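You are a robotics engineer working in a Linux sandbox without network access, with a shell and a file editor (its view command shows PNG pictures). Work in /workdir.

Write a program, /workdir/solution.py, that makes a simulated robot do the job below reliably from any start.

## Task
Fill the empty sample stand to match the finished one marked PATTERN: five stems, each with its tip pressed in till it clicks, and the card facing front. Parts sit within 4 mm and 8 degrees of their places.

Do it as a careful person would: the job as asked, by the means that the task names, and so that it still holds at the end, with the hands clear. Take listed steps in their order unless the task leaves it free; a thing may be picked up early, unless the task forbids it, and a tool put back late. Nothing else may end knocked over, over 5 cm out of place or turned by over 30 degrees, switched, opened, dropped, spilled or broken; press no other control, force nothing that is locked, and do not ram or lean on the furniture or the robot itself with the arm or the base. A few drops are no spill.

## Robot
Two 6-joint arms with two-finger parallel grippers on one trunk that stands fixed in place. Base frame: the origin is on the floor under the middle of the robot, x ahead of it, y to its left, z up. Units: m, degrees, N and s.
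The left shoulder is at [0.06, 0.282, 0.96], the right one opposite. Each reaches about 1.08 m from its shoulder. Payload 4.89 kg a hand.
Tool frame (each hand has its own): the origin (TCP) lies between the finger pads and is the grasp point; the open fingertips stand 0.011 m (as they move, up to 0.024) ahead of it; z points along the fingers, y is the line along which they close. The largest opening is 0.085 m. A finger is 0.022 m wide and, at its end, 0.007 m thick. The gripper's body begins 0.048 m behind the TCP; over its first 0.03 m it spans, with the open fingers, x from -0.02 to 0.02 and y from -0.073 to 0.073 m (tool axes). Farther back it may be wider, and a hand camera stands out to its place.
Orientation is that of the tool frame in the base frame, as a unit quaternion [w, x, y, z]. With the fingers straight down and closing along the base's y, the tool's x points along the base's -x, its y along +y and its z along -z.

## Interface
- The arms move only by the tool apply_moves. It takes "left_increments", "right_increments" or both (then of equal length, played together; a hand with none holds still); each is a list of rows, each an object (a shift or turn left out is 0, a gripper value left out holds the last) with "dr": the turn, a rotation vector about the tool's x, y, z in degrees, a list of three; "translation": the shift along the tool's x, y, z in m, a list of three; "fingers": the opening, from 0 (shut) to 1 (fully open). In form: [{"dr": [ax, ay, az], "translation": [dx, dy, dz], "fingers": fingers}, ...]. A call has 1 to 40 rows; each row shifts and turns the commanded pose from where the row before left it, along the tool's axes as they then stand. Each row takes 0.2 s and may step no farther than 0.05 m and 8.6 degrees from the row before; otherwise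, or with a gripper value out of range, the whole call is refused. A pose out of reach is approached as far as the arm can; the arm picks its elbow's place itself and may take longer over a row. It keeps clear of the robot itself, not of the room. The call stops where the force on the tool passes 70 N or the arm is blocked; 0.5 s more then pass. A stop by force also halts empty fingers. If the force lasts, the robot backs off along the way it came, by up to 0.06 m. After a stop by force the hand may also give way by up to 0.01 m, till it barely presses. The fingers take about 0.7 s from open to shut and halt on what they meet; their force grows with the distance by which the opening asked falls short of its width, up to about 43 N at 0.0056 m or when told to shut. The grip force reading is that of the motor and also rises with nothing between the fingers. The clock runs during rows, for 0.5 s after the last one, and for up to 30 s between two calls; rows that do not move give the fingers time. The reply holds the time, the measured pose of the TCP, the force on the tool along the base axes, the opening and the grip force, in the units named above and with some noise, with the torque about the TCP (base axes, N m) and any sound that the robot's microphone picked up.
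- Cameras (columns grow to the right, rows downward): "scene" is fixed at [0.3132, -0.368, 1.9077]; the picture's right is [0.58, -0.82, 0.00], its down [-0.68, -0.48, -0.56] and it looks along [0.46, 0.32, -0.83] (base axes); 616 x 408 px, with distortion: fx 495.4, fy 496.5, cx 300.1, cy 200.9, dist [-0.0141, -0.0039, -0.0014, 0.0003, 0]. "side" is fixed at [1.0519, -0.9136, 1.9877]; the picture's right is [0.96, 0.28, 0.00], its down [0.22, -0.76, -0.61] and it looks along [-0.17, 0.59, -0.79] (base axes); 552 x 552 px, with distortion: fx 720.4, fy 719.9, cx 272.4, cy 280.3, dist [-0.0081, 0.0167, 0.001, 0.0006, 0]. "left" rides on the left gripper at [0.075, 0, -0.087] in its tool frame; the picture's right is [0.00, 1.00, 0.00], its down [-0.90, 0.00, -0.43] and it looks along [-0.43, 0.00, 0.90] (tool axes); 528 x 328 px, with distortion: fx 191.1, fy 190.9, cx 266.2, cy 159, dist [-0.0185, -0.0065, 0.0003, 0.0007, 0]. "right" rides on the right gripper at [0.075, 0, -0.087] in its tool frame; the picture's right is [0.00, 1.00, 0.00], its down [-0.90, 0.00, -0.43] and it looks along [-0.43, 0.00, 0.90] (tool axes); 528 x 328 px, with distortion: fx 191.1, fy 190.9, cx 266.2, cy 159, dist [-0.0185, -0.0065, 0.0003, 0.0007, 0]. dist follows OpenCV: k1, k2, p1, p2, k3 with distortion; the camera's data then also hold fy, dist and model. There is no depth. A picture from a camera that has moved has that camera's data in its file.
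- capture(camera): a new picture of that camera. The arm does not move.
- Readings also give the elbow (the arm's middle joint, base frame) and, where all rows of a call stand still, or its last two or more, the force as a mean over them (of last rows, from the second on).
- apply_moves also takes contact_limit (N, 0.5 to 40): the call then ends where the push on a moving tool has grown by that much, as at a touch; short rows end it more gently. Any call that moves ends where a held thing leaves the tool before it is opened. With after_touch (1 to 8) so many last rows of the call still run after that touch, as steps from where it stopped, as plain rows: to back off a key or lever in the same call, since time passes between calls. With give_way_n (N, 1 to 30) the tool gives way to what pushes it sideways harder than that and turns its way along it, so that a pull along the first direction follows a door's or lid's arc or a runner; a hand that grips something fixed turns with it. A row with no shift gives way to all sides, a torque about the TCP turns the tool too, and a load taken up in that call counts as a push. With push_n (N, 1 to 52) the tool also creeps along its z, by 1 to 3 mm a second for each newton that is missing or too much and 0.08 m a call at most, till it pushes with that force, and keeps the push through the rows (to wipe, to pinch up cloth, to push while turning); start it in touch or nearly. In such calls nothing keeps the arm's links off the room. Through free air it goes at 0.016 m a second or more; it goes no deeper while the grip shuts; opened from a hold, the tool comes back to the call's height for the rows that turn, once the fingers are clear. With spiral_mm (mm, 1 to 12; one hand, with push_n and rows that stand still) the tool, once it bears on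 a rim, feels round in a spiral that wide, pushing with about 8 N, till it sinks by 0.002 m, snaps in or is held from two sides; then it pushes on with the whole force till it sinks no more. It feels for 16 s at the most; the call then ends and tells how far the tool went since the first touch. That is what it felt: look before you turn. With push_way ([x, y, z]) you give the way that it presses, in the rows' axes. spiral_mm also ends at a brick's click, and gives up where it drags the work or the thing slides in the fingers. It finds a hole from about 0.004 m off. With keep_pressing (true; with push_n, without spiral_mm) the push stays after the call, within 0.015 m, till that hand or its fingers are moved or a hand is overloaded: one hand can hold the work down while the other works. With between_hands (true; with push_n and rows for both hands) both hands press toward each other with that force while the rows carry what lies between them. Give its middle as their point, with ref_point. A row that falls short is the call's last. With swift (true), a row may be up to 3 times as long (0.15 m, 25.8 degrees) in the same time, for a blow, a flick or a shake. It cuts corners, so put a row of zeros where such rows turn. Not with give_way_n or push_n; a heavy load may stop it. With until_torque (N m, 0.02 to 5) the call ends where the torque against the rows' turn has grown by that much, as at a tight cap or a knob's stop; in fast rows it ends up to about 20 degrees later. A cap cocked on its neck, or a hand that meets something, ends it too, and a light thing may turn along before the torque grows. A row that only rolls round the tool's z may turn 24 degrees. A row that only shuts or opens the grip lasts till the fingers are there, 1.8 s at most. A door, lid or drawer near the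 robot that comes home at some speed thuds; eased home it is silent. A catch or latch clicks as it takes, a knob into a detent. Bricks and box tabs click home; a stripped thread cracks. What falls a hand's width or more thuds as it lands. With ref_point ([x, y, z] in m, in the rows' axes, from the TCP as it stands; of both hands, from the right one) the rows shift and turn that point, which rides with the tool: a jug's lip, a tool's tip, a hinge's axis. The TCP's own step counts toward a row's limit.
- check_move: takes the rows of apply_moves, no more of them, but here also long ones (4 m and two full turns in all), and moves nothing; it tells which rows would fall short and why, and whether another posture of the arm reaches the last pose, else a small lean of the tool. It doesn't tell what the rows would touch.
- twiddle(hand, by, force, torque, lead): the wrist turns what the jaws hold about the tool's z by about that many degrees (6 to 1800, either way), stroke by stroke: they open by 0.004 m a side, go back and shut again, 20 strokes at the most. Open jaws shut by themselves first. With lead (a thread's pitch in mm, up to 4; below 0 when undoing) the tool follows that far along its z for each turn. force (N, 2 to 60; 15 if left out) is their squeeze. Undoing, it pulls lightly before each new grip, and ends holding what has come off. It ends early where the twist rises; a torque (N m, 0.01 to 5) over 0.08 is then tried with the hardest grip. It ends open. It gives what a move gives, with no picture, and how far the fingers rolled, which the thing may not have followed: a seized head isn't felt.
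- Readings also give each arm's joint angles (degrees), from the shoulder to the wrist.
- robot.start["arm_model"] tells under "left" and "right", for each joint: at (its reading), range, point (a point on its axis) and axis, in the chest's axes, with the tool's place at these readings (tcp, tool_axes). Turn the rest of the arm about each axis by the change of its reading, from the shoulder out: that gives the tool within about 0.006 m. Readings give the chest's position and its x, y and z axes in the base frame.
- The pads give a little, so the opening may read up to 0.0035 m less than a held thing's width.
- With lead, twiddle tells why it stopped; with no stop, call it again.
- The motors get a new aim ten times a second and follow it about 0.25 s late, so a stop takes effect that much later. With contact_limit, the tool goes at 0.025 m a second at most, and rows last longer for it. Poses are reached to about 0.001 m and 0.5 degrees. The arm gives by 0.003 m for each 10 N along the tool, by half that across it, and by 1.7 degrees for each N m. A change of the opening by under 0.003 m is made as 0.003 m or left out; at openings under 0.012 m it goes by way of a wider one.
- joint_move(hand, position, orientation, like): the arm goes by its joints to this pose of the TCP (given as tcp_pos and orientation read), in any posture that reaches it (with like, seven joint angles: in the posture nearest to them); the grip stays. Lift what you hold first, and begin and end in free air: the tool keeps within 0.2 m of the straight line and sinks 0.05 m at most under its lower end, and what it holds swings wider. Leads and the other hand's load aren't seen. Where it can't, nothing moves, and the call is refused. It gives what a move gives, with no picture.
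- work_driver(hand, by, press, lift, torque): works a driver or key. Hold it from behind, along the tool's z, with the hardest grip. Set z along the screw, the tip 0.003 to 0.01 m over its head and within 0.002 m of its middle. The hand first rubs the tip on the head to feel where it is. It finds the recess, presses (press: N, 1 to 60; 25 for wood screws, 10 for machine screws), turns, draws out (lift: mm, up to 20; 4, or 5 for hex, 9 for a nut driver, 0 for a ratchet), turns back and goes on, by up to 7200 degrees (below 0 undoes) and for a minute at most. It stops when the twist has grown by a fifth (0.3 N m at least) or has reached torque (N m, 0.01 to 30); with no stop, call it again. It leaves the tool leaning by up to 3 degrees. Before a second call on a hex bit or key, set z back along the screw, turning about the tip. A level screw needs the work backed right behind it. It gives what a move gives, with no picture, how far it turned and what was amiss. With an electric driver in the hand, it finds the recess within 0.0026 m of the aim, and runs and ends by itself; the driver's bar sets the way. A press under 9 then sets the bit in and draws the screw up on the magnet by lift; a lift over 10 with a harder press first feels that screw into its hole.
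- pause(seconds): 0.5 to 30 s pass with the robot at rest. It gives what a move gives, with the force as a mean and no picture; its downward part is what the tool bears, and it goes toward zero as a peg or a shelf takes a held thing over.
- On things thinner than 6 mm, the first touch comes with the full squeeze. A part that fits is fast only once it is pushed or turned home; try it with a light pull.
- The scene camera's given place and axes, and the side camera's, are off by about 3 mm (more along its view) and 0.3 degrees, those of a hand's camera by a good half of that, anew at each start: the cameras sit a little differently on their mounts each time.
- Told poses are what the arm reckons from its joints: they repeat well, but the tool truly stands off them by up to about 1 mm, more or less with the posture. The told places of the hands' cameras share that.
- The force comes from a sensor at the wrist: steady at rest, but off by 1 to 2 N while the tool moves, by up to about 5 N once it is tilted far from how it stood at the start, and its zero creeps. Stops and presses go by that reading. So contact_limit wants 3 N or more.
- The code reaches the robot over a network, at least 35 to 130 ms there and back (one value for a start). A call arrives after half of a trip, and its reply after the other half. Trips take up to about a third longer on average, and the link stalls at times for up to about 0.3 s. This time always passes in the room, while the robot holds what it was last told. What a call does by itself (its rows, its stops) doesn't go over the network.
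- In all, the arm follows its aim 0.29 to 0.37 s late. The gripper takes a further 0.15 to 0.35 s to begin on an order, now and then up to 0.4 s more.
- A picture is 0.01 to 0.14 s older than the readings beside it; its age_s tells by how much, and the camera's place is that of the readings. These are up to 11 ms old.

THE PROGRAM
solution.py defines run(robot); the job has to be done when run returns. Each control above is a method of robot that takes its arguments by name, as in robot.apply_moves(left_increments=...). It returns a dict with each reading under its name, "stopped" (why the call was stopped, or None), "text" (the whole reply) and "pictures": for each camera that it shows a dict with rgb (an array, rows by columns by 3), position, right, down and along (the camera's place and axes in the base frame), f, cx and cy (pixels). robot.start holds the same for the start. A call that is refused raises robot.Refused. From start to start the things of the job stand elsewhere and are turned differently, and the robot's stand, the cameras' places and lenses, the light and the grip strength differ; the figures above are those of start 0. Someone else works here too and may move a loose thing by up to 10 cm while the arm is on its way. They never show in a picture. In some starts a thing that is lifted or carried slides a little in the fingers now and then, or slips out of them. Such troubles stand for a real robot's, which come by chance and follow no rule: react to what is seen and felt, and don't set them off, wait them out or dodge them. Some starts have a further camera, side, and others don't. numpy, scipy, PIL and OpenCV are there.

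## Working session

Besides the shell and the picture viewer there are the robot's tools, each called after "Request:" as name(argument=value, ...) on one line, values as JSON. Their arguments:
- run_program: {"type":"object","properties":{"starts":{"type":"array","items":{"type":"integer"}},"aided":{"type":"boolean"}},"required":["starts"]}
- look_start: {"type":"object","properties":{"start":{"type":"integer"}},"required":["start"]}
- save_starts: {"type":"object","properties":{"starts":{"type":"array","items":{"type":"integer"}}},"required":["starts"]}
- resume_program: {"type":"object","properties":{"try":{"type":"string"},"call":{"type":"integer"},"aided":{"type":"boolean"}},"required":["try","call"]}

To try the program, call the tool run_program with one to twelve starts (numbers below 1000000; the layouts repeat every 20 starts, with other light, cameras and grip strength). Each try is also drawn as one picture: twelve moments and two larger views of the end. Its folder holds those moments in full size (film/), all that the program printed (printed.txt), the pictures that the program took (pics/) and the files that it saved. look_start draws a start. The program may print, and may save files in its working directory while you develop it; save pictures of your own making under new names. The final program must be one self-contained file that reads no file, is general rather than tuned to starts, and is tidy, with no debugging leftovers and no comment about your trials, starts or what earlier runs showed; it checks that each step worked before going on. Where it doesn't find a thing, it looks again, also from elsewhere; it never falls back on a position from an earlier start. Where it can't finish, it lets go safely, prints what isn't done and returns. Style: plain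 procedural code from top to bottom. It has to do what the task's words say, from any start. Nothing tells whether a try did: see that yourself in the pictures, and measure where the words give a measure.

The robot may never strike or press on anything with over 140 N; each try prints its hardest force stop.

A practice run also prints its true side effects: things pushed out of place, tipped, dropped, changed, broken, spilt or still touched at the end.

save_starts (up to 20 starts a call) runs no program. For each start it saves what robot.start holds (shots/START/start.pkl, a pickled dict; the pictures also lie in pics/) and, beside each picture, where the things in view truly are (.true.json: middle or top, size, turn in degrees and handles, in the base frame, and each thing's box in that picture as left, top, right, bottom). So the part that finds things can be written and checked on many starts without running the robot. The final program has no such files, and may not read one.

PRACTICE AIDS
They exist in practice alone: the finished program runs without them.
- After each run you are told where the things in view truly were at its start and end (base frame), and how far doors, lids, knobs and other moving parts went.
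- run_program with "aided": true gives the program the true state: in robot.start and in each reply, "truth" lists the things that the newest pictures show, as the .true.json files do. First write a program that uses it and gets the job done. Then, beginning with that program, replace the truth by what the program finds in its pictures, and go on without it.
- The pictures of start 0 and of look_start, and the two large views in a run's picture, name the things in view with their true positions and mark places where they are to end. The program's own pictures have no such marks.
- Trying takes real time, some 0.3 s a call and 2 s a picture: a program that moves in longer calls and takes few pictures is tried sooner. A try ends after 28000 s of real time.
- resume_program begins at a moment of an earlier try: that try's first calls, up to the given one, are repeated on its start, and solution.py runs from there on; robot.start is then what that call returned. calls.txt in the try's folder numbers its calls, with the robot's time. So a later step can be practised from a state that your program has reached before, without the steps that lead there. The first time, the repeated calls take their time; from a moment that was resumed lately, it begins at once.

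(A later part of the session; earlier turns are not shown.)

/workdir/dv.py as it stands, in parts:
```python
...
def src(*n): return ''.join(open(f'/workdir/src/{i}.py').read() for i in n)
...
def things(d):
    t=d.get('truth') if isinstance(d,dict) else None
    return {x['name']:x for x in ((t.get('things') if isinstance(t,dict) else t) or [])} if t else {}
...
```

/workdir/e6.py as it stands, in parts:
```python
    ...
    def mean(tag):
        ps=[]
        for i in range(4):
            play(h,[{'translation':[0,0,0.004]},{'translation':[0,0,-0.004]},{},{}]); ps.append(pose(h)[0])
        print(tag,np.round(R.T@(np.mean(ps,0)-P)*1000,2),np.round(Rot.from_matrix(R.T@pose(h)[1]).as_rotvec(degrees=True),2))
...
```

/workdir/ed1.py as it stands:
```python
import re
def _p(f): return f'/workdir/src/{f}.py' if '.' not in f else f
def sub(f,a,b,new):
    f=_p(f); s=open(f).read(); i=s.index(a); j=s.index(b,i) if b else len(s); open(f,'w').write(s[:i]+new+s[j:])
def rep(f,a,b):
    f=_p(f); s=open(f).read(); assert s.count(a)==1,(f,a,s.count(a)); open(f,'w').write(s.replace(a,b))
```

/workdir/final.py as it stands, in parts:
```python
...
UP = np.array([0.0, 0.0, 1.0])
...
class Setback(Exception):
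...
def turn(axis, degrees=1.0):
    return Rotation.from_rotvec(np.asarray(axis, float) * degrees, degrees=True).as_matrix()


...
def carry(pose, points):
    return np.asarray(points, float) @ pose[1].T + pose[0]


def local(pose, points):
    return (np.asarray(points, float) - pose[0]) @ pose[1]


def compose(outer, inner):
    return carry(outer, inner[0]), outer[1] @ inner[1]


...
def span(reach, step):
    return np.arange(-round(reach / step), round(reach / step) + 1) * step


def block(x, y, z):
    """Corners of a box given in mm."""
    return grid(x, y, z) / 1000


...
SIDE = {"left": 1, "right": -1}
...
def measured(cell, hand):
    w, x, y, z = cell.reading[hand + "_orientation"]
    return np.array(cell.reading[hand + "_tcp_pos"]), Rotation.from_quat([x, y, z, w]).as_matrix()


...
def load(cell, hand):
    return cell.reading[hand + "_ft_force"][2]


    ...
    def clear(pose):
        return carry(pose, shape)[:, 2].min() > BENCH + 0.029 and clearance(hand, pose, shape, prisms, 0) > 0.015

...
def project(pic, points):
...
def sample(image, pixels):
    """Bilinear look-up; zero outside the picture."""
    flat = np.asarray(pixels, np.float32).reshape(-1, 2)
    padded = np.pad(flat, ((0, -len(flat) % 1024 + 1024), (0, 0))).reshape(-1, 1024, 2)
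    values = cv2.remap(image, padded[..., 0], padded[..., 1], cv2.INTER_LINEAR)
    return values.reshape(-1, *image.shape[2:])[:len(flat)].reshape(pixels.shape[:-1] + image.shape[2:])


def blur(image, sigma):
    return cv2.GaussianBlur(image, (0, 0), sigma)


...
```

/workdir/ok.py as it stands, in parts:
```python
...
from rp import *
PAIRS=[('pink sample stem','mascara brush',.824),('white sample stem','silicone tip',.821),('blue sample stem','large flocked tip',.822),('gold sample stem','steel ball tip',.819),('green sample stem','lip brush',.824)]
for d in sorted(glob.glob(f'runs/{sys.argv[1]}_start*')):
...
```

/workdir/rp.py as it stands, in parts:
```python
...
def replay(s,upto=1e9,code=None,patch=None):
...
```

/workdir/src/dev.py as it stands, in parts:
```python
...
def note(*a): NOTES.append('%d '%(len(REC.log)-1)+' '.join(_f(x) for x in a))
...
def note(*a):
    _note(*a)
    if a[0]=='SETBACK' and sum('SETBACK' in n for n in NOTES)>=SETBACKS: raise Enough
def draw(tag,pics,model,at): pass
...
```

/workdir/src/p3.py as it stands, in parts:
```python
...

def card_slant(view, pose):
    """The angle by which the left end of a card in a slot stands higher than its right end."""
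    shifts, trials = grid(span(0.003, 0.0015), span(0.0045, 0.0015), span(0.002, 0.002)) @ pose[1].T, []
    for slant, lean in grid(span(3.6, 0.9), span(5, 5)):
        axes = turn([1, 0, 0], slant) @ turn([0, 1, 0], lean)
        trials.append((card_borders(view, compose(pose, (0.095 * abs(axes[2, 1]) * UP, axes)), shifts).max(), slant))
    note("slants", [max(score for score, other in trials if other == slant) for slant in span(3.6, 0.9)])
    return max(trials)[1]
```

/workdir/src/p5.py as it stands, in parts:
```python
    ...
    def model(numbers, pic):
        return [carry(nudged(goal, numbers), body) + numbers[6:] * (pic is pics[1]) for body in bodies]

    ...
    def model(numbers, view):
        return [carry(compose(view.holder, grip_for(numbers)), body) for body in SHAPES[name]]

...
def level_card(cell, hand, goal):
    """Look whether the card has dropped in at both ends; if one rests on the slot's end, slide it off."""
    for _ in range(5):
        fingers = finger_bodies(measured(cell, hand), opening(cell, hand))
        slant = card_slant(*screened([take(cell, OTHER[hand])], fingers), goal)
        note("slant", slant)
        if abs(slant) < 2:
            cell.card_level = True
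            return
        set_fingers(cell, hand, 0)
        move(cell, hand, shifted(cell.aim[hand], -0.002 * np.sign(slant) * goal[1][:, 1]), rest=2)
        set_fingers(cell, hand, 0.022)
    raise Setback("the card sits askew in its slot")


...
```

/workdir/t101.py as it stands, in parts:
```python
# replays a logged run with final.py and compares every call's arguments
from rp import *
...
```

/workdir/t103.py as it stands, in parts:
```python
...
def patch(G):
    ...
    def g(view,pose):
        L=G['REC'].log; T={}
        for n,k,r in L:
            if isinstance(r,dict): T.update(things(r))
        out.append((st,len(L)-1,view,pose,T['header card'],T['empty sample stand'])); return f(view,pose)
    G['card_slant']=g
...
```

```bash
cd /workdir; export OMP_NUM_THREADS=1 OPENBLAS_NUM_THREADS=1; cat > t104.py <<'E'
from rp import *
exec(open('final.py').read())
def slants(view,pose):
    level=np.log(blur(view.image,0.6)[...,1]+0.1); out=[]
    shifts=block([0],[0],span(12,0.5))
    for slant in span(4.5,0.9):
        axes=turn([1,0,0],slant); trial=compose(pose,(0.095*abs(axes[2,1])*UP,axes))
        above,below=(project(view,carry(trial,block([-1],span(87,3),[65+side]))+shifts[:,None]) for side in (1.2,-1.2))
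        step=np.tanh(sample(level,below)-sample(level,above))
        out.append((sample(view.mask,above)*sample(view.mask,below)*step).mean(1).max())
    return np.array(out)
for f in sorted(glob.glob('slant_*.pkl')):
    for st,i,view,pose,c,s in pickle.load(open(f,'rb')):
        o=slants(view,pose); print(st,i,round(c['centre'][2]*1000-813),'%4.1f'%span(4.5,.9)[o.argmax()],' '.join('%.2f'%x for x in o).replace('0.','.'))
E
python3 t104.py
```

```text
1001 445 6  3.6 .07 .08 .09 .11 .14 .17 .20 .23 .27 .32 .31
1001 449 6  3.6 .08 .08 .10 .11 .14 .17 .21 .23 .28 .34 .33
1001 453 0  0.9 .14 .17 .20 .24 .27 .29 .31 .27 .23 .20 .17
1001 487 6 -2.7 .29 .32 .33 .27 .22 .18 .15 .12 .11 .09 .09
1001 491 6 -2.7 .30 .32 .32 .27 .22 .18 .15 .12 .11 .09 .09
1001 495 6 -3.6 .29 .33 .33 .27 .22 .18 .15 .12 .11 .10 .09
1001 499 6 -3.6 .28 .34 .33 .27 .22 .18 .15 .13 .11 .11 .09
1001 503 0  0.0 .10 .14 .17 .25 .35 .42 .39 .32 .24 .19 .14
1001 530 0  0.0 .13 .15 .17 .20 .30 .35 .33 .27 .22 .18 .15
1001 554 0  0.9 .13 .16 .19 .22 .24 .26 .27 .25 .21 .17 .14
1001 582 6  3.6 .07 .08 .09 .11 .13 .16 .18 .20 .28 .36 .35
1001 586 6  3.6 .07 .08 .09 .11 .14 .16 .19 .20 .28 .35 .35
1001 590 6  3.6 .07 .08 .09 .11 .14 .17 .19 .21 .29 .36 .34
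1001 594 6  3.6 .07 .08 .09 .11 .14 .17 .19 .21 .30 .36 .34
1001 598 0  0.0 .12 .14 .16 .20 .30 .35 .34 .27 .21 .18 .14
1001 626 6 -2.7 .28 .32 .32 .27 .22 .19 .15 .13 .11 .09 .08
1001 630 6 -3.6 .28 .33 .32 .27 .22 .18 .15 .12 .11 .10 .10
1001 634 6 -2.7 .28 .32 .33 .27 .22 .18 .15 .12 .11 .11 .10
1001 638 0  0.0 .11 .12 .14 .21 .31 .38 .37 .30 .23 .18 .15
1001 663 6  3.6 .07 .08 .09 .10 .12 .14 .17 .19 .26 .34 .34
1001 667 6  4.5 .08 .08 .09 .11 .12 .15 .18 .20 .25 .32 .33
1001 671 6  4.5 .07 .08 .09 .11 .12 .15 .18 .21 .26 .33 .34
1001 675 0  0.0 .13 .15 .18 .21 .27 .34 .33 .27 .22 .18 .15
1009 427 0  0.0 .15 .18 .20 .22 .24 .25 .24 .21 .18 .16 .14
1009 484 6 -3.6 .26 .26 .26 .24 .21 .18 .15 .13 .11 .09 .08
1009 488 6 -3.6 .25 .26 .26 .24 .20 .18 .15 .13 .11 .10 .08
1009 492 6 -3.6 .28 .35 .33 .26 .21 .17 .15 .12 .12 .14 .13
1009 496 0  0.0 .14 .14 .13 .23 .32 .35 .30 .23 .19 .16 .12
1009 568 6 -3.6 .26 .26 .25 .22 .19 .17 .14 .12 .10 .09 .08
1009 572 6 -3.6 .25 .26 .25 .22 .20 .17 .15 .13 .11 .09 .08
1009 576 6 -3.6 .25 .26 .25 .22 .19 .17 .14 .12 .11 .10 .08
1009 580 0  0.0 .14 .17 .15 .22 .31 .34 .31 .24 .19 .16 .14
1009 652 0  0.0 .15 .18 .20 .22 .23 .24 .23 .20 .18 .16 .13
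1009 757 6 -3.6 .26 .28 .27 .23 .19 .16 .14 .12 .10 .09 .08
1009 761 6 -3.6 .25 .27 .26 .23 .19 .16 .14 .12 .10 .10 .08
1009 765 6 -3.6 .26 .29 .28 .23 .19 .16 .14 .12 .11 .11 .08
1009 769 6 -3.6 .26 .27 .27 .23 .19 .16 .14 .12 .11 .10 .08
1009 773 0  0.0 .13 .12 .14 .25 .34 .37 .31 .24 .19 .16 .14
1009 833 6  3.6 .08 .09 .11 .13 .15 .17 .16 .21 .32 .35 .31
1009 837 6  3.6 .08 .09 .11 .12 .15 .17 .18 .20 .30 .35 .32
1009 841 6  3.6 .08 .09 .10 .12 .15 .17 .18 .20 .29 .34 .32
1009 845 6  3.6 .08 .09 .11 .13 .15 .18 .18 .22 .33 .37 .32
1009 849 0  0.0 .13 .13 .14 .24 .33 .35 .31 .25 .20 .14 .09
1009 906 0  0.0 .15 .18 .20 .22 .23 .24 .23 .20 .18 .16 .14
286 345 0  0.0 .12 .15 .19 .22 .24 .25 .25 .23 .20 .17 .14
286 379 6  3.6 .12 .14 .11 .11 .13 .15 .18 .21 .31 .36 .30
286 383 6  3.6 .12 .15 .10 .12 .14 .16 .18 .22 .33 .36 .28
286 387 6  3.6 .14 .16 .11 .11 .13 .16 .18 .23 .34 .37 .29
286 391 0  0.0 .13 .15 .18 .26 .36 .38 .29 .18 .15 .13 .11
286 424 6  3.6 .12 .13 .09 .11 .13 .15 .18 .22 .33 .36 .27
286 428 6  3.6 .14 .15 .10 .11 .13 .15 .18 .22 .33 .38 .29
286 432 6  3.6 .14 .15 .11 .12 .14 .16 .18 .22 .34 .37 .29
286 436 0  0.0 .14 .16 .18 .25 .35 .37 .29 .18 .14 .13 .11
286 466 0  0.0 .13 .15 .18 .21 .28 .29 .24 .19 .15 .13 .11
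286 499 6  3.6 .12 .13 .10 .11 .13 .16 .19 .23 .32 .35 .27
286 535 6  3.6 .08 .10 .09 .11 .13 .15 .17 .19 .22 .25 .21
286 559 0  0.0 .13 .15 .17 .19 .25 .26 .21 .18 .15 .14 .12
287 472 0  0.0 .12 .12 .13 .19 .27 .32 .31 .24 .18 .15 .13
287 503 6  3.6 .07 .09 .09 .11 .13 .15 .17 .19 .22 .22 .20
287 507 6  3.6 .08 .10 .10 .11 .13 .15 .17 .20 .22 .22 .20
287 511 0  0.0 .12 .14 .17 .22 .26 .27 .23 .16 .13 .13 .13
287 538 6 -3.6 .28 .28 .23 .15 .11 .12 .12 .11 .10 .09 .08
287 542 6 -3.6 .27 .28 .24 .16 .11 .12 .12 .11 .09 .08 .08
287 546 6 -3.6 .27 .28 .23 .16 .12 .12 .12 .11 .09 .08 .07
287 550 0  0.0 .12 .14 .17 .21 .26 .28 .24 .17 .12 .11 .12
287 602 0  0.0 .12 .14 .16 .19 .22 .22 .19 .17 .16 .14 .13
287 629 6 -4.5 .28 .27 .20 .13 .12 .12 .12 .10 .09 .08 .07
287 633 6 -4.5 .28 .27 .21 .14 .12 .12 .11 .10 .09 .08 .07
287 637 6 -4.5 .28 .27 .21 .14 .13 .12 .12 .10 .09 .08 .07
287 641 6 -4.5 .28 .27 .22 .15 .13 .13 .12 .10 .09 .08 .07
287 645 0  0.0 .13 .15 .18 .23 .27 .27 .23 .15 .13 .13 .12
287 675 6 -3.6 .28 .29 .24 .16 .12 .12 .11 .11 .10 .09 .08
287 679 6 -3.6 .28 .29 .24 .16 .12 .11 .11 .11 .09 .08 .08
287 683 0  0.0 .13 .14 .17 .22 .27 .28 .24 .16 .10 .12 .12
287 710 0 -0.9 .12 .14 .16 .19 .21 .21 .18 .17 .15 .14 .12
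```

```bash
cd /workdir; export OMP_NUM_THREADS=1 OPENBLAS_NUM_THREADS=1; cat > e202.py <<'E'
from ed1 import *
sub('p3','def card_slant(',None,'''def card_slant(view, pose):
    """1 or -1 if the card in a slot has its left or right end up on the slot's end wall, else 0.

    The slope of the band's lower edge tells."""
    brightness, shifts, scores = np.log(blur(view.image, 0.6)[..., 1] + 0.1), block([0], [0], span(12, 0.5)), []
    for side in (-1, 0, 1):
        slanted = compose(pose, (0.006 * abs(side) * UP, turn([1, 0, 0], 3.6 * side)))
        below, above = (project(view, carry(slanted, block([-1], span(87, 3), [high])) + shifts[:, None])
                        for high in (63.8, 66.2))
        step = np.tanh(sample(brightness, below) - sample(brightness, above))
        scores.append((sample(view.mask, below) * sample(view.mask, above) * step).mean(1).max())
    note("slants", scores)
    return int(np.argmax(scores)) - 1
''')
rep('p5','''    for _ in range(5):
        fingers =''','''    for _ in range(8):
        fingers =''')
rep('p5','''        note("slant", slant)
        if abs(slant) < 2:
''','''        if not slant:
''')
rep('p5','-0.002 * np.sign(slant) * goal','-0.002 * slant * goal')
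E
python3 e202.py; python3 fin.py; cat > t105.py <<'E'
# card line-ups of logged runs: the state before, the pictures, the truth
from rp import *
import copy,gc
def one(d):
    out=[]
    def patch(G):
        G['draw']=lambda *a:None
        f=G['line_up']; tk=G['take']
        def truth():
            T={}
            for n,k,r in G['REC'].log:
                if isinstance(r,dict): T.update(things(r))
            return {k:T[k] for k in('header card','empty sample stand','pink sample stem','green sample stem')}
        def g(cell,*a):
            if cell.held.name!='card' or getattr(cell,'card_to','stand')!='stand': return f(cell,*a)
            snap=copy.deepcopy({k:v for k,v in vars(cell).items() if k not in('robot','records','news','reading')}); pics=[]
            def take(cell,hand):
                p=tk(cell,hand); q=copy.copy(p); q.image=np.float16(p.image); q.mask=np.uint8(p.mask); q.raw={k:v for k,v in p.raw.items() if k!='rgb'}
                pics.append((q,G['opening'](cell,cell.held.hand),truth())); return p
            G['take']=take; goal=f(cell,*a); G['take']=tk
            out.append(dict(cell=snap,pics=pics,goal=goal,grip=cell.held.grip,call=len(G['REC'].log)))
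            if len(out)>=2: raise Stop
            return goal
        G['line_up']=g
    replay(d,patch=patch); pickle.dump(out,open('cards/'+d[5:]+'.pkl','wb'))
one(sys.argv[1])
E
mkdir -p cards; df -h /workdir | tail -1; (for d in runs/044_start* runs/04[0-2]_start* runs/03[6-9]_start*; do timeout 400 python3 t105.py $d; done > o1.txt 2>&1; echo finished >> o1.txt) & sleep 570; ls cards
```

```text
2137 lines
/dev/vda        252G   12G   70G  15% /
040_start272.pkl
040_start273.pkl
040_start288.pkl
044_start1001.pkl
044_start1009.pkl
044_start286.pkl
044_start287.pkl
```

```bash
cd /workdir; export OMP_NUM_THREADS=1 OPENBLAS_NUM_THREADS=1; cat > cl.py <<'E'
# offline card line-up
from rp import *
import copy,dv
from types import SimpleNamespace
def build(code=None):
    G={}; exec(code or src('p1','p2','p3','p4','p5'),G); G['N']=[]; G['S']=[]
    G['note']=lambda *a:G['N'].append(a); G['draw']=lambda tag,pics,model,at:G['S'].append((tag,pics,[model(p) for p in pics],at)); return G
def redo(G,e):
    cell=SimpleNamespace(**copy.deepcopy(e['cell'])); cell.card_to='stand'; P=list(e['pics']); G['N'].clear(); G['S'].clear(); last=[None]
    def take(cell,hand):
        if not P: raise Stop
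        p,w,T=P.pop(0); p=copy.copy(p); p.image=np.float32(p.image); p.mask=np.float32(p.mask); cell.reading={cell.held.hand+'_opening':w}
        if hand==cell.held.hand: last[0]=p,T
        return p
    G['take']=take; G['hold_over']=lambda *a:None; sg=G['sight_goal']; got=[]
    G['sight_goal']=lambda *a:(got.append(sg(*a)),got[-1])[1]
    try: G['line_up'](cell,0)
    except Stop: pass
    finally: G['sight_goal']=sg
    goal=got[0][0]; p,T=last[0]
    est=G['local'](goal,G['carry'](G['compose'](p.pose,cell.held.grip),[0,0,0.044]))*1000
    s,c=T['empty sample stand'],T['header card']; a=np.radians(s['yaw']+90); u=np.array([np.cos(a),np.sin(a)]); v=np.array([-u[1],u[0]])
    e_=(np.array(c['centre'][:2])-s['centre'][:2])*1000; tru=np.array([e_@u-22,e_@v,c['centre'][2]*1000-769])
    return tru-est,got[0][1]*1000@goal[1]
def sketch(G,k,scale=5):
    tag,pics,models,at=G['S'][k]; ims=[]
    for p,m in zip(pics,models):
        q=copy.copy(p); q.raw={**p.raw,'rgb':np.uint8(np.clip(np.abs(p.image)**0.7*220,0,255))}
        im=dv.draw(G,q,m,scale=scale); px=G['project'](q,np.vstack(m))*scale; x0,y0=np.maximum(px.min(0)-40,0).astype(int); x1,y1=(px.max(0)+40).astype(int)
        ims.append(im[y0:y1,x0:x1][::-1,::-1])
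    return ims
if __name__=='__main__':
    G=build(); E=[]
    for f in sorted(glob.glob('cards/*.pkl')):
        for k,e in enumerate(pickle.load(open(f,'rb'))):
            err,reg=redo(G,e); E.append(err); print(f[6:-4],k,'err',err.round(1),'reg',reg.round(1))
    E=np.array(E); print('rms',np.sqrt((E**2).mean(0)),'>1.5:',(abs(E)>1.5).mean(0))
E
python3 cl.py; python3 - <<'E'
from cl import *
G=build(); e=pickle.load(open('cards/044_start1009.pkl','rb'))[1]; redo(G,e)
a=sketch(G,0)[1]; b=sketch(G,-1)[1]; w=max(a.shape[1],b.shape[1]); pad=lambda i:np.pad(i,((0,0),(0,w-i.shape[1]),(0,0)))
cv2.imwrite('v/a.png',np.vstack([pad(a),pad(b)])[...,::-1])
E
```

```text
040_start272 0 err [ 1.5 -1.9 -2. ] reg [-0.1 -0.4 -1.7]
040_start272 1 err [ 1.8 -1.3 -1.8] reg [-0.  -0.6 -1.9]
040_start273 0 err [-0.1  1.  -0.6] reg [-1.8 -0.2 -1.5]
040_start288 0 err [ 1.3 -0.2 -0.9] reg [-1.  -0.2 -0.5]
044_start1001 0 err [ 0.3 -0.  -0.7] reg [ 1.2 -1.1 -2. ]
044_start1001 1 err [-0.6 -0.3 -0.6] reg [ 1.2 -0.6 -1.9]
044_start1009 0 err [ 1.1 -1.1 -1.8] reg [ 0.8  1.4 -1.6]
044_start1009 1 err [ 0.4 -3.9 -1.7] reg [ 1.8 -1.5 -2.5]
044_start286 0 err [-0.1  0.6 -0.6] reg [-0.2  0.7 -0.3]
044_start286 1 err [ 1.2  0.2 -0.5] reg [ 0.6  0.9 -0.1]
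044_start287 0 err [ 1.   0.7 -0.4] reg [ 0.2  0.4 -0.6]
044_start287 1 err [-0.4  0.3 -0.8] reg [1.8 0.  0.1]
rms [0.994 1.415 1.181] >1.5: [0.167 0.167 0.333]
```

View /workdir/v/a.png

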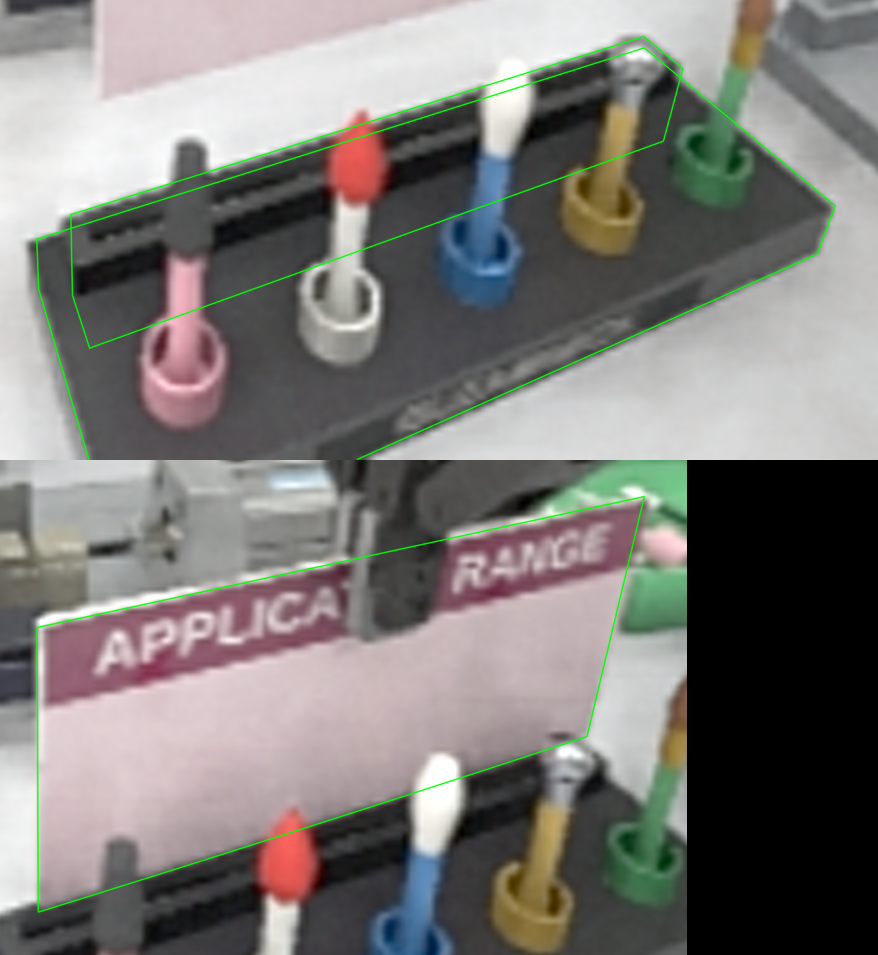

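```bash
cd /workdir; sleep 575; ls cards | wc -l
```

```text
18
```

```bash
cd /workdir; sleep 575; ls cards | wc -l
```

```text
26
```

```bash
cd /workdir; sleep 575; ls cards | wc -l
```

```text
38
```

```bash
cd /workdir; sleep 575; ls cards | wc -l
```

```text
48
```

```bash
cd /workdir; sleep 575; ls cards | wc -l; tail -3 o1.txt
```

```text
52
Not done: mascara brush
Setback: the gold stem slipped out of the fingers
finished
```

```bash
cd /workdir; export OMP_NUM_THREADS=1 OPENBLAS_NUM_THREADS=1; time python3 cl.py | awk '{ $1=substr($1,10); print }' | paste - - | cut -c1-150
```

```text
238 0 err [ 0.6 -0.3 -0.2] reg [ 0.5 -0.4 0.5]	239 0 err [ 0. 0.4 -0.6] reg [-1.1 -1.5 -2.4]
240 0 err [ 0.2 -0.7 -0.8] reg [-1.5 0. 0. ]	241 0 err [ 0.4 0.2 -0.8] reg [-1.9 -0.5 -0.8]
242 0 err [-0.7 -0.5 0.2] reg [-0.7 0.9 -0.9]	242 1 err [-0.3 0.5 -0. ] reg [-0.3 1.2 -0.9]
243 0 err [ 0.3 0.2 -0.7] reg [ 0.1 -1.1 -2.3]	243 1 err [ 0.8 -1. -1.4] reg [-0. -1.2 -2.2]
244 0 err [-1. -1.3 -0.1] reg [ 0.6 0.1 -0. ]	245 0 err [ 0.2 -0.6 0.5] reg [-1.1 -1.5 -0.2]
246 0 err [ 0.2 -0.3 -0.6] reg [1.1 0.6 0.5]	247 0 err [ 1.3 -0.2 -1.6] reg [-0.4 1.5 -0.4]
248 0 err [ 1.6 -0. -0.9] reg [ 1.2 -0.2 -1. ]	249 0 err [ 0.3 -0.5 -1.4] reg [ 1.1 0.2 -2.4]
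250 0 err [ 0.6 -1. -1.9] reg [ 0.7 -0.1 -1.2]	251 0 err [ 0.5 -0.1 -0.1] reg [ 1. -0.2 0.6]
252 0 err [0.2 0.6 0.1] reg [ 0.3 -0.7 -0.6]	253 0 err [-0.6 0.8 -0.4] reg [-1.2 0.6 -1.9]
254 0 err [ 1. 0.9 -1.6] reg [-1.6 0.3 -0. ]	255 0 err [ 0.6 0.1 -0.9] reg [ 1.2 0.7 -0.2]
256 0 err [ 0.9 0.1 -0.7] reg [-1.1 0.1 -1.1]	257 0 err [-4. -1.5 1.7] reg [ 1.8 0.3 -0.5]
258 0 err [ 0.1 0.7 -0.8] reg [-1.4 1.2 -1. ]	259 0 err [ 1.1 -0.9 0.4] reg [ 1.8 -0.9 -0.5]
260 0 err [ 0.8 -2.2 -2.6] reg [ 0.3 -1.5 -2.9]	260 1 err [ 0.9 -2.6 -2.5] reg [ 0.1 -1.2 -3. ]
261 0 err [ 0.3 -0.6 -0.9] reg [-1. -0.4 -1.1]	262 0 err [ 0.4 -1.2 -0.9] reg [ 0.2 -1.2 -1.6]
263 0 err [ 0.3 -1.8 -1.1] reg [ 0.7 -0.2 -1.4]	264 0 err [ 0.6 -0.9 -1.5] reg [-0.2 -0.2 -0.8]
265 0 err [ 0.2 0.1 -0.7] reg [-1. 0.4 -0.7]	266 0 err [ 0.1 0. -0.8] reg [ 0.5 -0. 1.4]
267 0 err [-0.1 1.1 0.4] reg [ 0.2 0.6 -0.9]	269 0 err [-0.5 -0.6 -0.1] reg [ 0.1 0.6 -1.3]
269 1 err [-0.1 -0.2 0.2] reg [ 0.1 0.9 -1.2]	270 0 err [-0.3 -0.1 -0.2] reg [ 0.4 0.2 -1.9]
271 0 err [-0.5 -0.7 -0.1] reg [ 1.5 -0.9 1.2]	271 1 err [-0.4 0.2 0.1] reg [ 1.3 -1.4 1.1]
272 0 err [ 1.5 -1.9 -2. ] reg [-0.1 -0.4 -1.7]	272 1 err [ 1.8 -1.3 -1.8] reg [-0. -0.6 -1.9]
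273 0 err [-0.1 1. -0.6] reg [-1.8 -0.2 -1.5]	288 0 err [ 1.3 -0.2 -0.9] reg [-1. -0.2 -0.5]
274 0 err [ 0.5 -0.6 -1. ] reg [-1.3 0.3 0.9]	275 0 err [-0.6 0.4 -0.5] reg [ 0.2 -0.6 0.4]
276 0 err [-0. 0.4 -1. ] reg [ 1. -1.7 -0.9]	277 0 err [ 0.7 1.1 -0.5] reg [-1.5 -1. -0.1]
278 0 err [ 0.7 0. -0.3] reg [-1.5 -1.1 -0.8]	279 0 err [-0.1 -1.2 -0. ] reg [-1.2 -1.6 -0.8]
280 0 err [-0.4 0. -0.5] reg [1.3 0.4 0. ]	281 0 err [ 0. -0. -1.2] reg [-0.5 -0.1 -0.6]
282 0 err [ 0.4 -0.4 -1.7] reg [ 0.3 0.9 -0.6]	283 0 err [ 0.3 -0.4 -1.4] reg [-0.2 0.6 -0.6]
284 0 err [ 0.7 0.4 -1. ] reg [-1.4 -0.2 -0.3]	285 0 err [ 0.3 -1.6 -1.2] reg [ 2.1 -0.9 -1.6]
285 1 err [ 0.8 -1.6 -1.5] reg [ 2. -1. -1.9]	1001 0 err [ 0.3 -0. -0.7] reg [ 1.2 -1.1 -2. ]
1001 1 err [-0.6 -0.3 -0.6] reg [ 1.2 -0.6 -1.9]	1009 0 err [ 1.1 -1.1 -1.8] reg [ 0.8 1.4 -1.6]
1009 1 err [ 0.4 -3.9 -1.7] reg [ 1.8 -1.5 -2.5]	286 0 err [-0.1 0.6 -0.6] reg [-0.2 0.7 -0.3]
286 1 err [ 1.2 0.2 -0.5] reg [ 0.6 0.9 -0.1]	287 0 err [ 1. 0.7 -0.4] reg [ 0.2 0.4 -0.6]
287 1 err [-0.4 0.3 -0.8] reg [1.8 0. 0.1]	 [0.846 1.01 1.061] >1.5: [0.063 0.111 0.175]
real	5m1.631s
user	4m55.672s
sys	0m21.082s
```

```bash
cd /workdir; export OMP_NUM_THREADS=1 OPENBLAS_NUM_THREADS=1; cat > t106.py <<'E'
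from rp import *
exec(open('final.py').read())
for f in sorted(glob.glob('cards/*.pkl')):
    L=None
    for e in pickle.load(open(f,'rb'))[:1]:
        L=pickle.load(open('runs/'+f[6:-4]+'/log.pkl','rb')); h=e['cell']['held'].hand; i=e['call']
        def tr(r):
            T=things(r); s,c=T.get('empty sample stand',e['pics'][-1][2]['empty sample stand']),T['header card']; a=np.radians(s['yaw']+90); u=np.array([np.cos(a),np.sin(a)]); v=np.array([-u[1],u[0]])
            e_=(np.array(c['centre'][:2])-s['centre'][:2])*1000; return np.array([e_@u-22,e_@v])
        o=[]
        for j in (i-1,i):
            P=measured(SimpleNamespace(reading=L[j][2]),h) if h+'_tcp_pos' in L[j][2] else None
            c=compose(P,e['grip']); o.append((local(e['goal'],carry(c,[0,0,.044]))[:2]*1000).round(1)); o.append(tr(L[j][2]).round(1))
        print(f[15:-4],h,L[i][0],'est/true at picture',*o[:2],'at peck',*o[2:],'rot',Rotation.from_matrix(e['goal'][1].T@c[1]).as_rotvec(degrees=True).round(1), 'lean',round(np.degrees(np.arccos(-P[1][2,2]))))
E
python3 t106.py
```

```text
Traceback (most recent call last):
  File "/workdir/t106.py", line 13, in <module>
    c=compose(P,e['grip']); o.append((local(e['goal'],carry(c,[0,0,.044]))[:2]*1000).round(1)); o.append(tr(L[j][2]).round(1))
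  File "<string>", line 82, in compose
  File "<string>", line 74, in carry
TypeError: 'NoneType' object is not subscriptable
```

```bash
cd /workdir; export OMP_NUM_THREADS=1 OPENBLAS_NUM_THREADS=1; sed -i 's/for j in (i-1,i):/for j in (i-3,i):/' t106.py; python3 t106.py
```

```text
238 right apply_moves est/true at picture [ 0.3 -0. ] [ 0.8 -0.1] at peck [0.1 0.1] [ 0.8 -0.1] rot [ 0.1 -0.1  0. ] lean 1
239 right apply_moves est/true at picture [ 0.7 -0.3] [2.1 0.5] at peck [0.5 0. ] [2.1 0.5] rot [-0.  -0.  -0.3] lean 1
240 right apply_moves est/true at picture [-0.1 -0.2] [-0.8 -0.3] at peck [-0.  -0.2] [-0.8 -0.3] rot [ 0.2 -0.2 -0.4] lean 15
241 right apply_moves est/true at picture [0.4 0. ] [1.  1.4] at peck [0.  0.1] [-0.   1.4] rot [-0.  -0.1  0.1] lean 28
242 right apply_moves est/true at picture [ 0.4 -0.1] [-1.  -0.8] at peck [0.3 0.2] [-1.  -0.8] rot [ 0.  -0.2 -0.2] lean 1
243 right apply_moves est/true at picture [-0.  -0.5] [-0.1 -3.4] at peck [ 0.1 -0.6] [-0.1 -3.4] rot [-0.6  0.1 -0.7] lean 1
244 right apply_moves est/true at picture [ 0.3 -0.3] [-0.9 -1.9] at peck [ 0.1 -0.1] [-0.9 -1.9] rot [-0.1  0.2  0.3] lean 25
245 right apply_moves est/true at picture [ 0.5 -0.5] [ 0.  -0.5] at peck [ 0.7 -0.2] [ 0.  -0.5] rot [ 0.  -0.   0.2] lean 1
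246 right apply_moves est/true at picture [-1.3  0.7] [-0.9  0.6] at peck [-1.1  0.8] [-0.9  0.6] rot [ 0.4  0.6 -0.1] lean 26
247 right apply_moves est/true at picture [ 0.  -0.1] [ 1. -1.] at peck [ 0.1 -0.1] [ 1. -1.] rot [-0.1  0.6  0.2] lean 0
248 right apply_moves est/true at picture [ 0.3 -1. ] [ 0.  -0.5] at peck [-0.4 -0.6] [ 0.  -0.5] rot [-0.3  0.1  0.1] lean 15
249 right apply_moves est/true at picture [0.6 0.4] [1.2 0.2] at peck [0.6 0.1] [2.2 0.1] rot [ 0.4 -0.3 -0.2] lean 1
250 right apply_moves est/true at picture [ 1.  -0.9] [ 2.  -1.3] at peck [ 0.8 -0.6] [ 2.  -1.3] rot [-0.3 -0.3 -0.2] lean 1
251 left apply_moves est/true at picture [-0.6  0.2] [-1.4  0.4] at peck [-0.5  0.2] [-1.4  0.4] rot [0.2 0.4 0.4] lean 50
252 right apply_moves est/true at picture [0.1 1. ] [1.1 1.2] at peck [ 0.2 -0.5] [ 1.3 -0.8] rot [-0.1 -0.4  0.2] lean 1
253 right apply_moves est/true at picture [-0.3 -0.6] [-0.6 -0.1] at peck [-0.3 -0.4] [-0.6 -0.1] rot [-0.1  0.1 -0. ] lean 15
254 right apply_moves est/true at picture [ 0.4 -0.4] [0.8 1.3] at peck [ 0.  -0.3] [0.8 1.3] rot [-0.2 -0.  -0. ] lean 44
255 right apply_moves est/true at picture [-0.7  0.9] [-0.8  1.1] at peck [-0.8  0.9] [-0.8  1.1] rot [ 0.3  0.6 -0.3] lean 1
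256 right apply_moves est/true at picture [-0.3  0.4] [1.1 0.3] at peck [0.1 0.4] [1.1 0.3] rot [ 0.2  0.6 -0.5] lean 15
257 right apply_moves est/true at picture [ 0.4 -0.2] [-2.8 -1. ] at peck [ 0.5 -0.2] [-2.8 -1. ] rot [ 0.2 -0.2 -0.2] lean 35
258 right apply_moves est/true at picture [-0.3  0.1] [0.6 0.5] at peck [-0.7 -0.9] [ 0.8 -0.5] rot [-0.1  0.   0.1] lean 1
259 right apply_moves est/true at picture [-0.2 -0.6] [ 0.3 -1.7] at peck [ 0.  -0.5] [ 0.3 -1.7] rot [-0.4 -0.1 -0.6] lean 1
260 right apply_moves est/true at picture [0.1 0. ] [ 1.8 -2.9] at peck [0.  0.1] [ 1.8 -2.9] rot [0.  0.1 0. ] lean 1
261 right apply_moves est/true at picture [-0.   0.3] [1.  0.4] at peck [-0.  0.] [1.  0.4] rot [-0.3 -0.3 -0. ] lean 25
262 right apply_moves est/true at picture [0.3 0.2] [ 0.  -0.9] at peck [0.2 0.3] [ 0.  -0.9] rot [-0.2  0.1 -0.2] lean 1
263 right apply_moves est/true at picture [-0.6  0.3] [-1.  0.] at peck [-0.4  0.3] [-1.  0.] rot [0.  0.3 0.1] lean 0
264 right apply_moves est/true at picture [-0.8 -0.3] [ 0.1 -0.8] at peck [-1.  -0.1] [ 0.1 -0.8] rot [-0.  -0.1  0.4] lean 25
265 right apply_moves est/true at picture [-0.3 -0.1] [ 1.  -0.6] at peck [-0.2 -0.2] [ 1.  -0.6] rot [-0.1  0.3 -0.2] lean 0
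266 right apply_moves est/true at picture [-0.3 -0.1] [-0.9  0.6] at peck [-0.5 -0.2] [-0.9  0.6] rot [-0.3  0.   0.6] lean 25
267 right apply_moves est/true at picture [0.1 0.3] [1. 2.] at peck [0.3 0.2] [1. 2.] rot [ 0.1  0.  -0. ] lean 0
269 right apply_moves est/true at picture [0.5 0.7] [-0.9 -0.6] at peck [0.5 0.4] [-0.9 -0.6] rot [ 0.  -0.3 -0.3] lean 0
270 right apply_moves est/true at picture [0.3 0.2] [ 1.  -0.2] at peck [0.5 0.2] [ 1.  -0.2] rot [ 0.  -0.4  0.1] lean 1
271 left apply_moves est/true at picture [0.3 0.2] [-0.4  3.9] at peck [0.2 0.2] [-0.4  3.9] rot [0.2 0.6 0.1] lean 50
272 right apply_moves est/true at picture [0.5 0.9] [ 1.5 -1.3] at peck [0.6 0.9] [ 1.5 -1.3] rot [ 0.4 -0.2  0.1] lean 1
273 right apply_moves est/true at picture [-0.6 -0.2] [-0.2  1.9] at peck [-0.8 -0.1] [-0.2  1.9] rot [-0.1  0.3 -0.8] lean 15
288 right apply_moves est/true at picture [-0.3 -0.4] [ 1.1 -0.4] at peck [-0.5 -0.3] [ 1.1 -0.4] rot [-0.2  0.4  0.1] lean 25
274 right apply_moves est/true at picture [-0.4 -0.2] [-0.6 -0.5] at peck [-0.3 -0.3] [-0.6 -0.5] rot [-0.4 -0.2  0.1] lean 44
275 right apply_moves est/true at picture [ 0.7 -0.1] [-0.4 -0.1] at peck [ 0.6 -0.1] [-0.4 -0.1] rot [ 0.2 -0.  -0.2] lean 1
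276 right apply_moves est/true at picture [-0.1  0.3] [-0.2  2. ] at peck [-0.3  0.3] [-0.2  2. ] rot [-0.2 -0.1 -0.2] lean 15
277 right apply_moves est/true at picture [0.2 0.7] [1.2 3.3] at peck [0.2 0.5] [1.2 3.3] rot [ 0.3 -0.  -0. ] lean 35
278 right apply_moves est/true at picture [-0.4 -0.3] [0.6 0.5] at peck [0.1 0.4] [1.3 1.7] rot [-0.1 -0.2 -0.1] lean 0
279 right apply_moves est/true at picture [ 0.1 -0.5] [-0.8 -1.2] at peck [ 0.2 -0.6] [-0.8 -1.2] rot [-0.1  0.  -0.1] lean 0
280 right apply_moves est/true at picture [0.5 0.3] [-0.6  0.7] at peck [0.3 0.3] [-0.6  0.7] rot [ 0.3  0.  -0.1] lean 16
281 right apply_moves est/true at picture [0.3 0.1] [1.  0.2] at peck [0.3 0.3] [1.  0.2] rot [-0.1  0.  -0.1] lean 25
282 right apply_moves est/true at picture [0.3 0.8] [ 1.1 -0. ] at peck [-0.   0.6] [ 1.1 -0. ] rot [-0.2  0.1 -0.1] lean 0
283 right apply_moves est/true at picture [0.1 0.2] [-0.  -1.4] at peck [-0. -0.] [-0.  -1.4] rot [ 0.   0.2 -0.3] lean 1
284 right apply_moves est/true at picture [-0.7 -0.6] [-1.   0.5] at peck [-0.3  0.3] [0.  0.5] rot [0.  0.4 0.1] lean 25
285 right apply_moves est/true at picture [-0.2 -0.4] [-0.2 -3.5] at peck [-0.2  0.2] [-0.1 -2.5] rot [0.1 0.2 0.3] lean 0
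1001 right apply_moves est/true at picture [ 0.5 -0.5] [0. 1.] at peck [ 0.5 -0.5] [0. 1.] rot [ 0.1  0.1 -0.1] lean 25
1009 right apply_moves est/true at picture [ 0.4 -0.9] [ 0.8 -2.8] at peck [ 0.2 -0.6] [ 0.8 -2.8] rot [-0.1 -0.2 -0.1] lean 1
286 right apply_moves est/true at picture [-0.7 -0.2] [-0.9  0.6] at peck [-0.7  0.2] [-0.9  0.6] rot [0.1 0.7 0. ] lean 25
287 right apply_moves est/true at picture [-0. -0.] [1. 0.] at peck [ 0.2 -0.2] [1. 0.] rot [ 0.1 -0.2  0. ] lean 1
```

```bash
cd /workdir; export OMP_NUM_THREADS=1 OPENBLAS_NUM_THREADS=1; python3 - <<'E'
from cl import *
G=build(); e=pickle.load(open('cards/042_start277.pkl','rb'))[0]; print(redo(G,e)); print(G['N'])
for p,w,T in e['pics']: print(p.hand,T['header card']['centre'],T['empty sample stand']['centre'],T['empty sample stand']['yaw'])
L=pickle.load(open('runs/042_start277/log.pkl','rb'))
for j in range(e['call']-8,e['call']+2): T=things(L[j][2]); print(j,L[j][0],[T.get(k,{}).get('centre') for k in('header card','empty sample stand')])
E
grep "card" runs/042_start277/notes.txt
```

```text
(array([ 0.655,  1.094, -0.463]), array([-1.505, -0.986, -0.117]))
[('goal', 'card', 0.4993196129798889, 0.7702688574790955, array([ 1.132,  1.142, -0.53 ]), array([ 0.085, -0.042,  0.544]), array([-1.262, -1.283, -0.117])), ('held', 'card', np.float64(2.1581885921595436), 0.5158732533454895, array([-0.418, -3.73 , -0.629]), array([-0.134,  0.158,  0.039])), ('held', 'card', np.float64(1.94188889637992), 0.5921961069107056, array([-0.249, -2.85 ,  0.364]), array([-0.08 ,  0.122, -0.009])), ('held', 'card', np.float64(1.9075299489336734), 0.6072519421577454, array([-0.244, -2.761,  0.42 ]), array([-0.102,  0.119, -0.025]))]
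right [0.871, 0.051, 0.87] [0.848, 0.047, 0.765] -78.0
left [0.871, 0.051, 0.87] [0.848, 0.047, 0.765] -78.0
right [0.87, 0.055, 0.842] [0.848, 0.047, 0.765] -78.0
left [0.87, 0.055, 0.842] [0.848, 0.047, 0.765] -78.0
right [0.87, 0.055, 0.833] [0.848, 0.047, 0.765] -78.0
left [0.87, 0.055, 0.833] [0.848, 0.047, 0.765] -78.0
368 capture [[0.871, 0.051, 0.87], [0.848, 0.047, 0.765]]
369 capture [[0.871, 0.051, 0.87], [0.848, 0.047, 0.765]]
370 apply_moves [[0.87, 0.055, 0.842], [0.848, 0.047, 0.765]]
371 capture [[0.87, 0.055, 0.842], [0.848, 0.047, 0.765]]
372 capture [[0.87, 0.055, 0.842], [0.848, 0.047, 0.765]]
373 apply_moves [[0.87, 0.055, 0.833], [0.848, 0.047, 0.765]]
374 capture [[0.87, 0.055, 0.833], [0.848, 0.047, 0.765]]
375 capture [[0.87, 0.055, 0.833], [0.848, 0.047, 0.765]]
376 apply_moves [[0.87, 0.055, 0.828], [0.848, 0.047, 0.765]]
377 apply_moves [[0.87, 0.055, 0.824], [0.848, 0.047, 0.765]]
29 card [0.136 0.006]
358 sight card 0.798 [0.001 0.002 -0.144]
361 pick card right False -0.230
369 goal card 0.499 0.761 [1.2 1.1 -0.488] [0.076 -0.035 0.541] [-1.3 -1.2 -0.170]
369 held card 2.2 0 0.525 [-0.411 -3.7 -0.629] [-0.133 0.156 0.043]
372 held card 1.9 0 0.587 [-0.278 -2.9 0.447] [-0.076 0.132 0.002]
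375 held card 1.9 0 0.612 [-0.259 -2.8 0.489] [-0.102 0.140 -0.029]
400 card [0.003 0.166]
```

```bash
cd /workdir; export OMP_NUM_THREADS=1 OPENBLAS_NUM_THREADS=1; python3 - <<'E'
from cl import *
G=build(); e=pickle.load(open('cards/042_start277.pkl','rb'))[0]
L=pickle.load(open('runs/042_start277/log.pkl','rb'))
p=e['pics'][-2][0]
for j in (373,374,376):
    r=L[j][2]; print(j,{k:v for k,v in r.items() if k in('right_tcp_pos','right_orientation','time_s')})
P=G['measured'](SimpleNamespace(reading=L[373][2]),'right'); print(P[0]*1000,p.pose[0]*1000,G['Rotation'].from_matrix(P[1].T@p.pose[1]).as_rotvec(degrees=True))
for Q in (P,p.pose): print(G['local'](e['goal'],G['carry'](G['compose'](Q,e['grip']),[0,0,.044]))*1000)
print(e['goal'][0],e['grip'][0]); print(redo(G,e)); 
E
```

```text
373 {'time_s': 723.2, 'right_tcp_pos': [0.8751, 0.0299, 0.876], 'right_orientation': [-0.192, 0.742, -0.598, -0.236]}
374 {}
376 {'time_s': 726.9, 'right_tcp_pos': [0.8751, 0.0297, 0.872], 'right_orientation': [-0.192, 0.742, -0.598, -0.236]}
[875.1  29.9 876. ] [875.077  31.385 876.147] [ 0.01  -0.058  0.008]
[ 0.195  0.669 64.322]
[ 0.496  2.171 64.491]
[0.87  0.053 0.769] [0.03  0.    0.085]
(array([ 0.655,  1.094, -0.463]), array([-1.505, -0.986, -0.117]))
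```

```bash
cd /workdir; export OMP_NUM_THREADS=1 OPENBLAS_NUM_THREADS=1; cat > t107.py <<'E'
from rp import *
exec(open('final.py').read())
for d in sorted(glob.glob('runs/042_start*'))+['runs/036_start243','runs/039_start271','runs/044_start1009']:
    L=pickle.load(open(d+'/log.pkl','rb')); c=SimpleNamespace(reading=L[0][2]); o=''
    for h in SIDE:
        c.reading=L[0][2]; m0=local(measured(c,h),L[0][2]['pictures'][h]['position'])*1000; M=[]
        for n,k,r in L[1:]:
            if n=='capture':
                if k['camera']==h: M.append(local(measured(c,h),r['pictures'][h]['position'])*1000)
            elif isinstance(r,dict): c.reading=r
        M=np.array(M); o+=' | %s start %s later-start %s sd %s'%(h[0],m0.round(1),(np.median(M,0)-m0).round(1),M.std(0).round(1))
    print(d[-4:],o)
print(L[0][2]['pictures']['left'])
E
python3 t107.py
```

```text
t276  | l start [ 75.3   0.8 -86.9] later-start [-0.1 -0.3 -0.2] sd [0.2 0.2 0.2] | r start [ 75.4   0.2 -88.7] later-start [-1.1  0.2  0.4] sd [0.5 0.3 0.2]
t277  | l start [ 75.2   0.4 -86.6] later-start [ 0.3  0.1 -0.3] sd [0.2 0.3 0.2] | r start [ 75.4   0.6 -88.9] later-start [-1.2 -0.2  0.7] sd [0.5 0.3 0.3]
t278  | l start [ 74.6   0.3 -86.8] later-start [ 0.4  0.1 -0.1] sd [0.3 0.2 0.2] | r start [ 75.3   0.5 -88.8] later-start [-1.1 -0.1  0.5] sd [0.6 0.3 0.4]
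t279  | l start [ 75.4   0.2 -87. ] later-start [ 0.1  0.  -0.4] sd [0.2 0.3 0.2] | r start [ 75.9  -0.1 -88.5] later-start [-1.2  0.3 -0.1] sd [0.5 0.3 0.2]
t280  | l start [ 75.5   0.  -87.2] later-start [ 0.1 -0.  -0.3] sd [0.2 0.2 0.2] | r start [ 75.4  -0.5 -88.6] later-start [-0.7  0.4  0.1] sd [0.5 0.3 0.2]
t281  | l start [ 74.5  -0.7 -87. ] later-start [0.5 0.2 0.2] sd [0.2 0.3 0.2] | r start [ 74.4   0.  -88.8] later-start [-0.6 -0.3  0.4] sd [0.7 0.4 0.4]
t282  | l start [ 74.7  -0.3 -87. ] later-start [0.2 0.1 0.3] sd [0.3 0.2 0.2] | r start [ 74.8   0.4 -88.8] later-start [-0.9 -0.5  0.7] sd [0.5 0.3 0.4]
t283  | l start [ 74.5  -0.5 -87. ] later-start [0.5 0.1 0. ] sd [0.2 0.2 0.2] | r start [ 74.4  -0.3 -88.3] later-start [-0.2 -0.   0.2] sd [0.5 0.2 0.3]
t284  | l start [ 75.4   0.4 -86.9] later-start [ 0.3 -0.3 -0.6] sd [0.2 0.3 0.3] | r start [ 75.3  -0.3 -88.8] later-start [-0.7  0.1 -0. ] sd [0.5 0.3 0.2]
t285  | l start [ 74.9  -0.5 -86.8] later-start [ 0.3 -0.1 -0.2] sd [0.2 0.2 0.2] | r start [ 74.3  -0.7 -88.9] later-start [-0.3  0.2  0.5] sd [0.8 0.3 0.3]
t243  | l start [ 75.4  -0.4 -86.9] later-start [-0.1  0.  -0.1] sd [0.2 0.2 0.2] | r start [ 74.7  -0.4 -88.3] later-start [-0.4 -0.1  0.2] sd [0.5 0.2 0.2]
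t271  | l start [ 75.5   0.3 -87.1] later-start [ 0.  -0.  -0.3] sd [0.5 0.3 0.3] | r start [ 75.5  -0.2 -88.8] later-start [-1.   0.2  0.2] sd [0.4 0.3 0.2]
1009  | l start [ 75.3  -0.2 -86.9] later-start [ 0.3 -0.2 -0.3] sd [0.2 0.2 0.2] | r start [ 74.9  -0.5 -88.9] later-start [0.3 0.3 0.3] sd [0.7 0.3 0.3]
{'position': array([0.441, 0.219, 1.122]), 'right': array([-0.001,  1.   , -0.002]), 'down': array([0.903, 0.001, 0.429]), 'along': array([ 0.429, -0.001, -0.903]), 'f': 191.1, 'cx': 266.2, 'cy': 159.0, 'fy': 190.9, 'dist': array([-0.018, -0.006,  0.   ,  0.001,  0.   ]), 'model': 'radial', 'age_s': 0.022}
```

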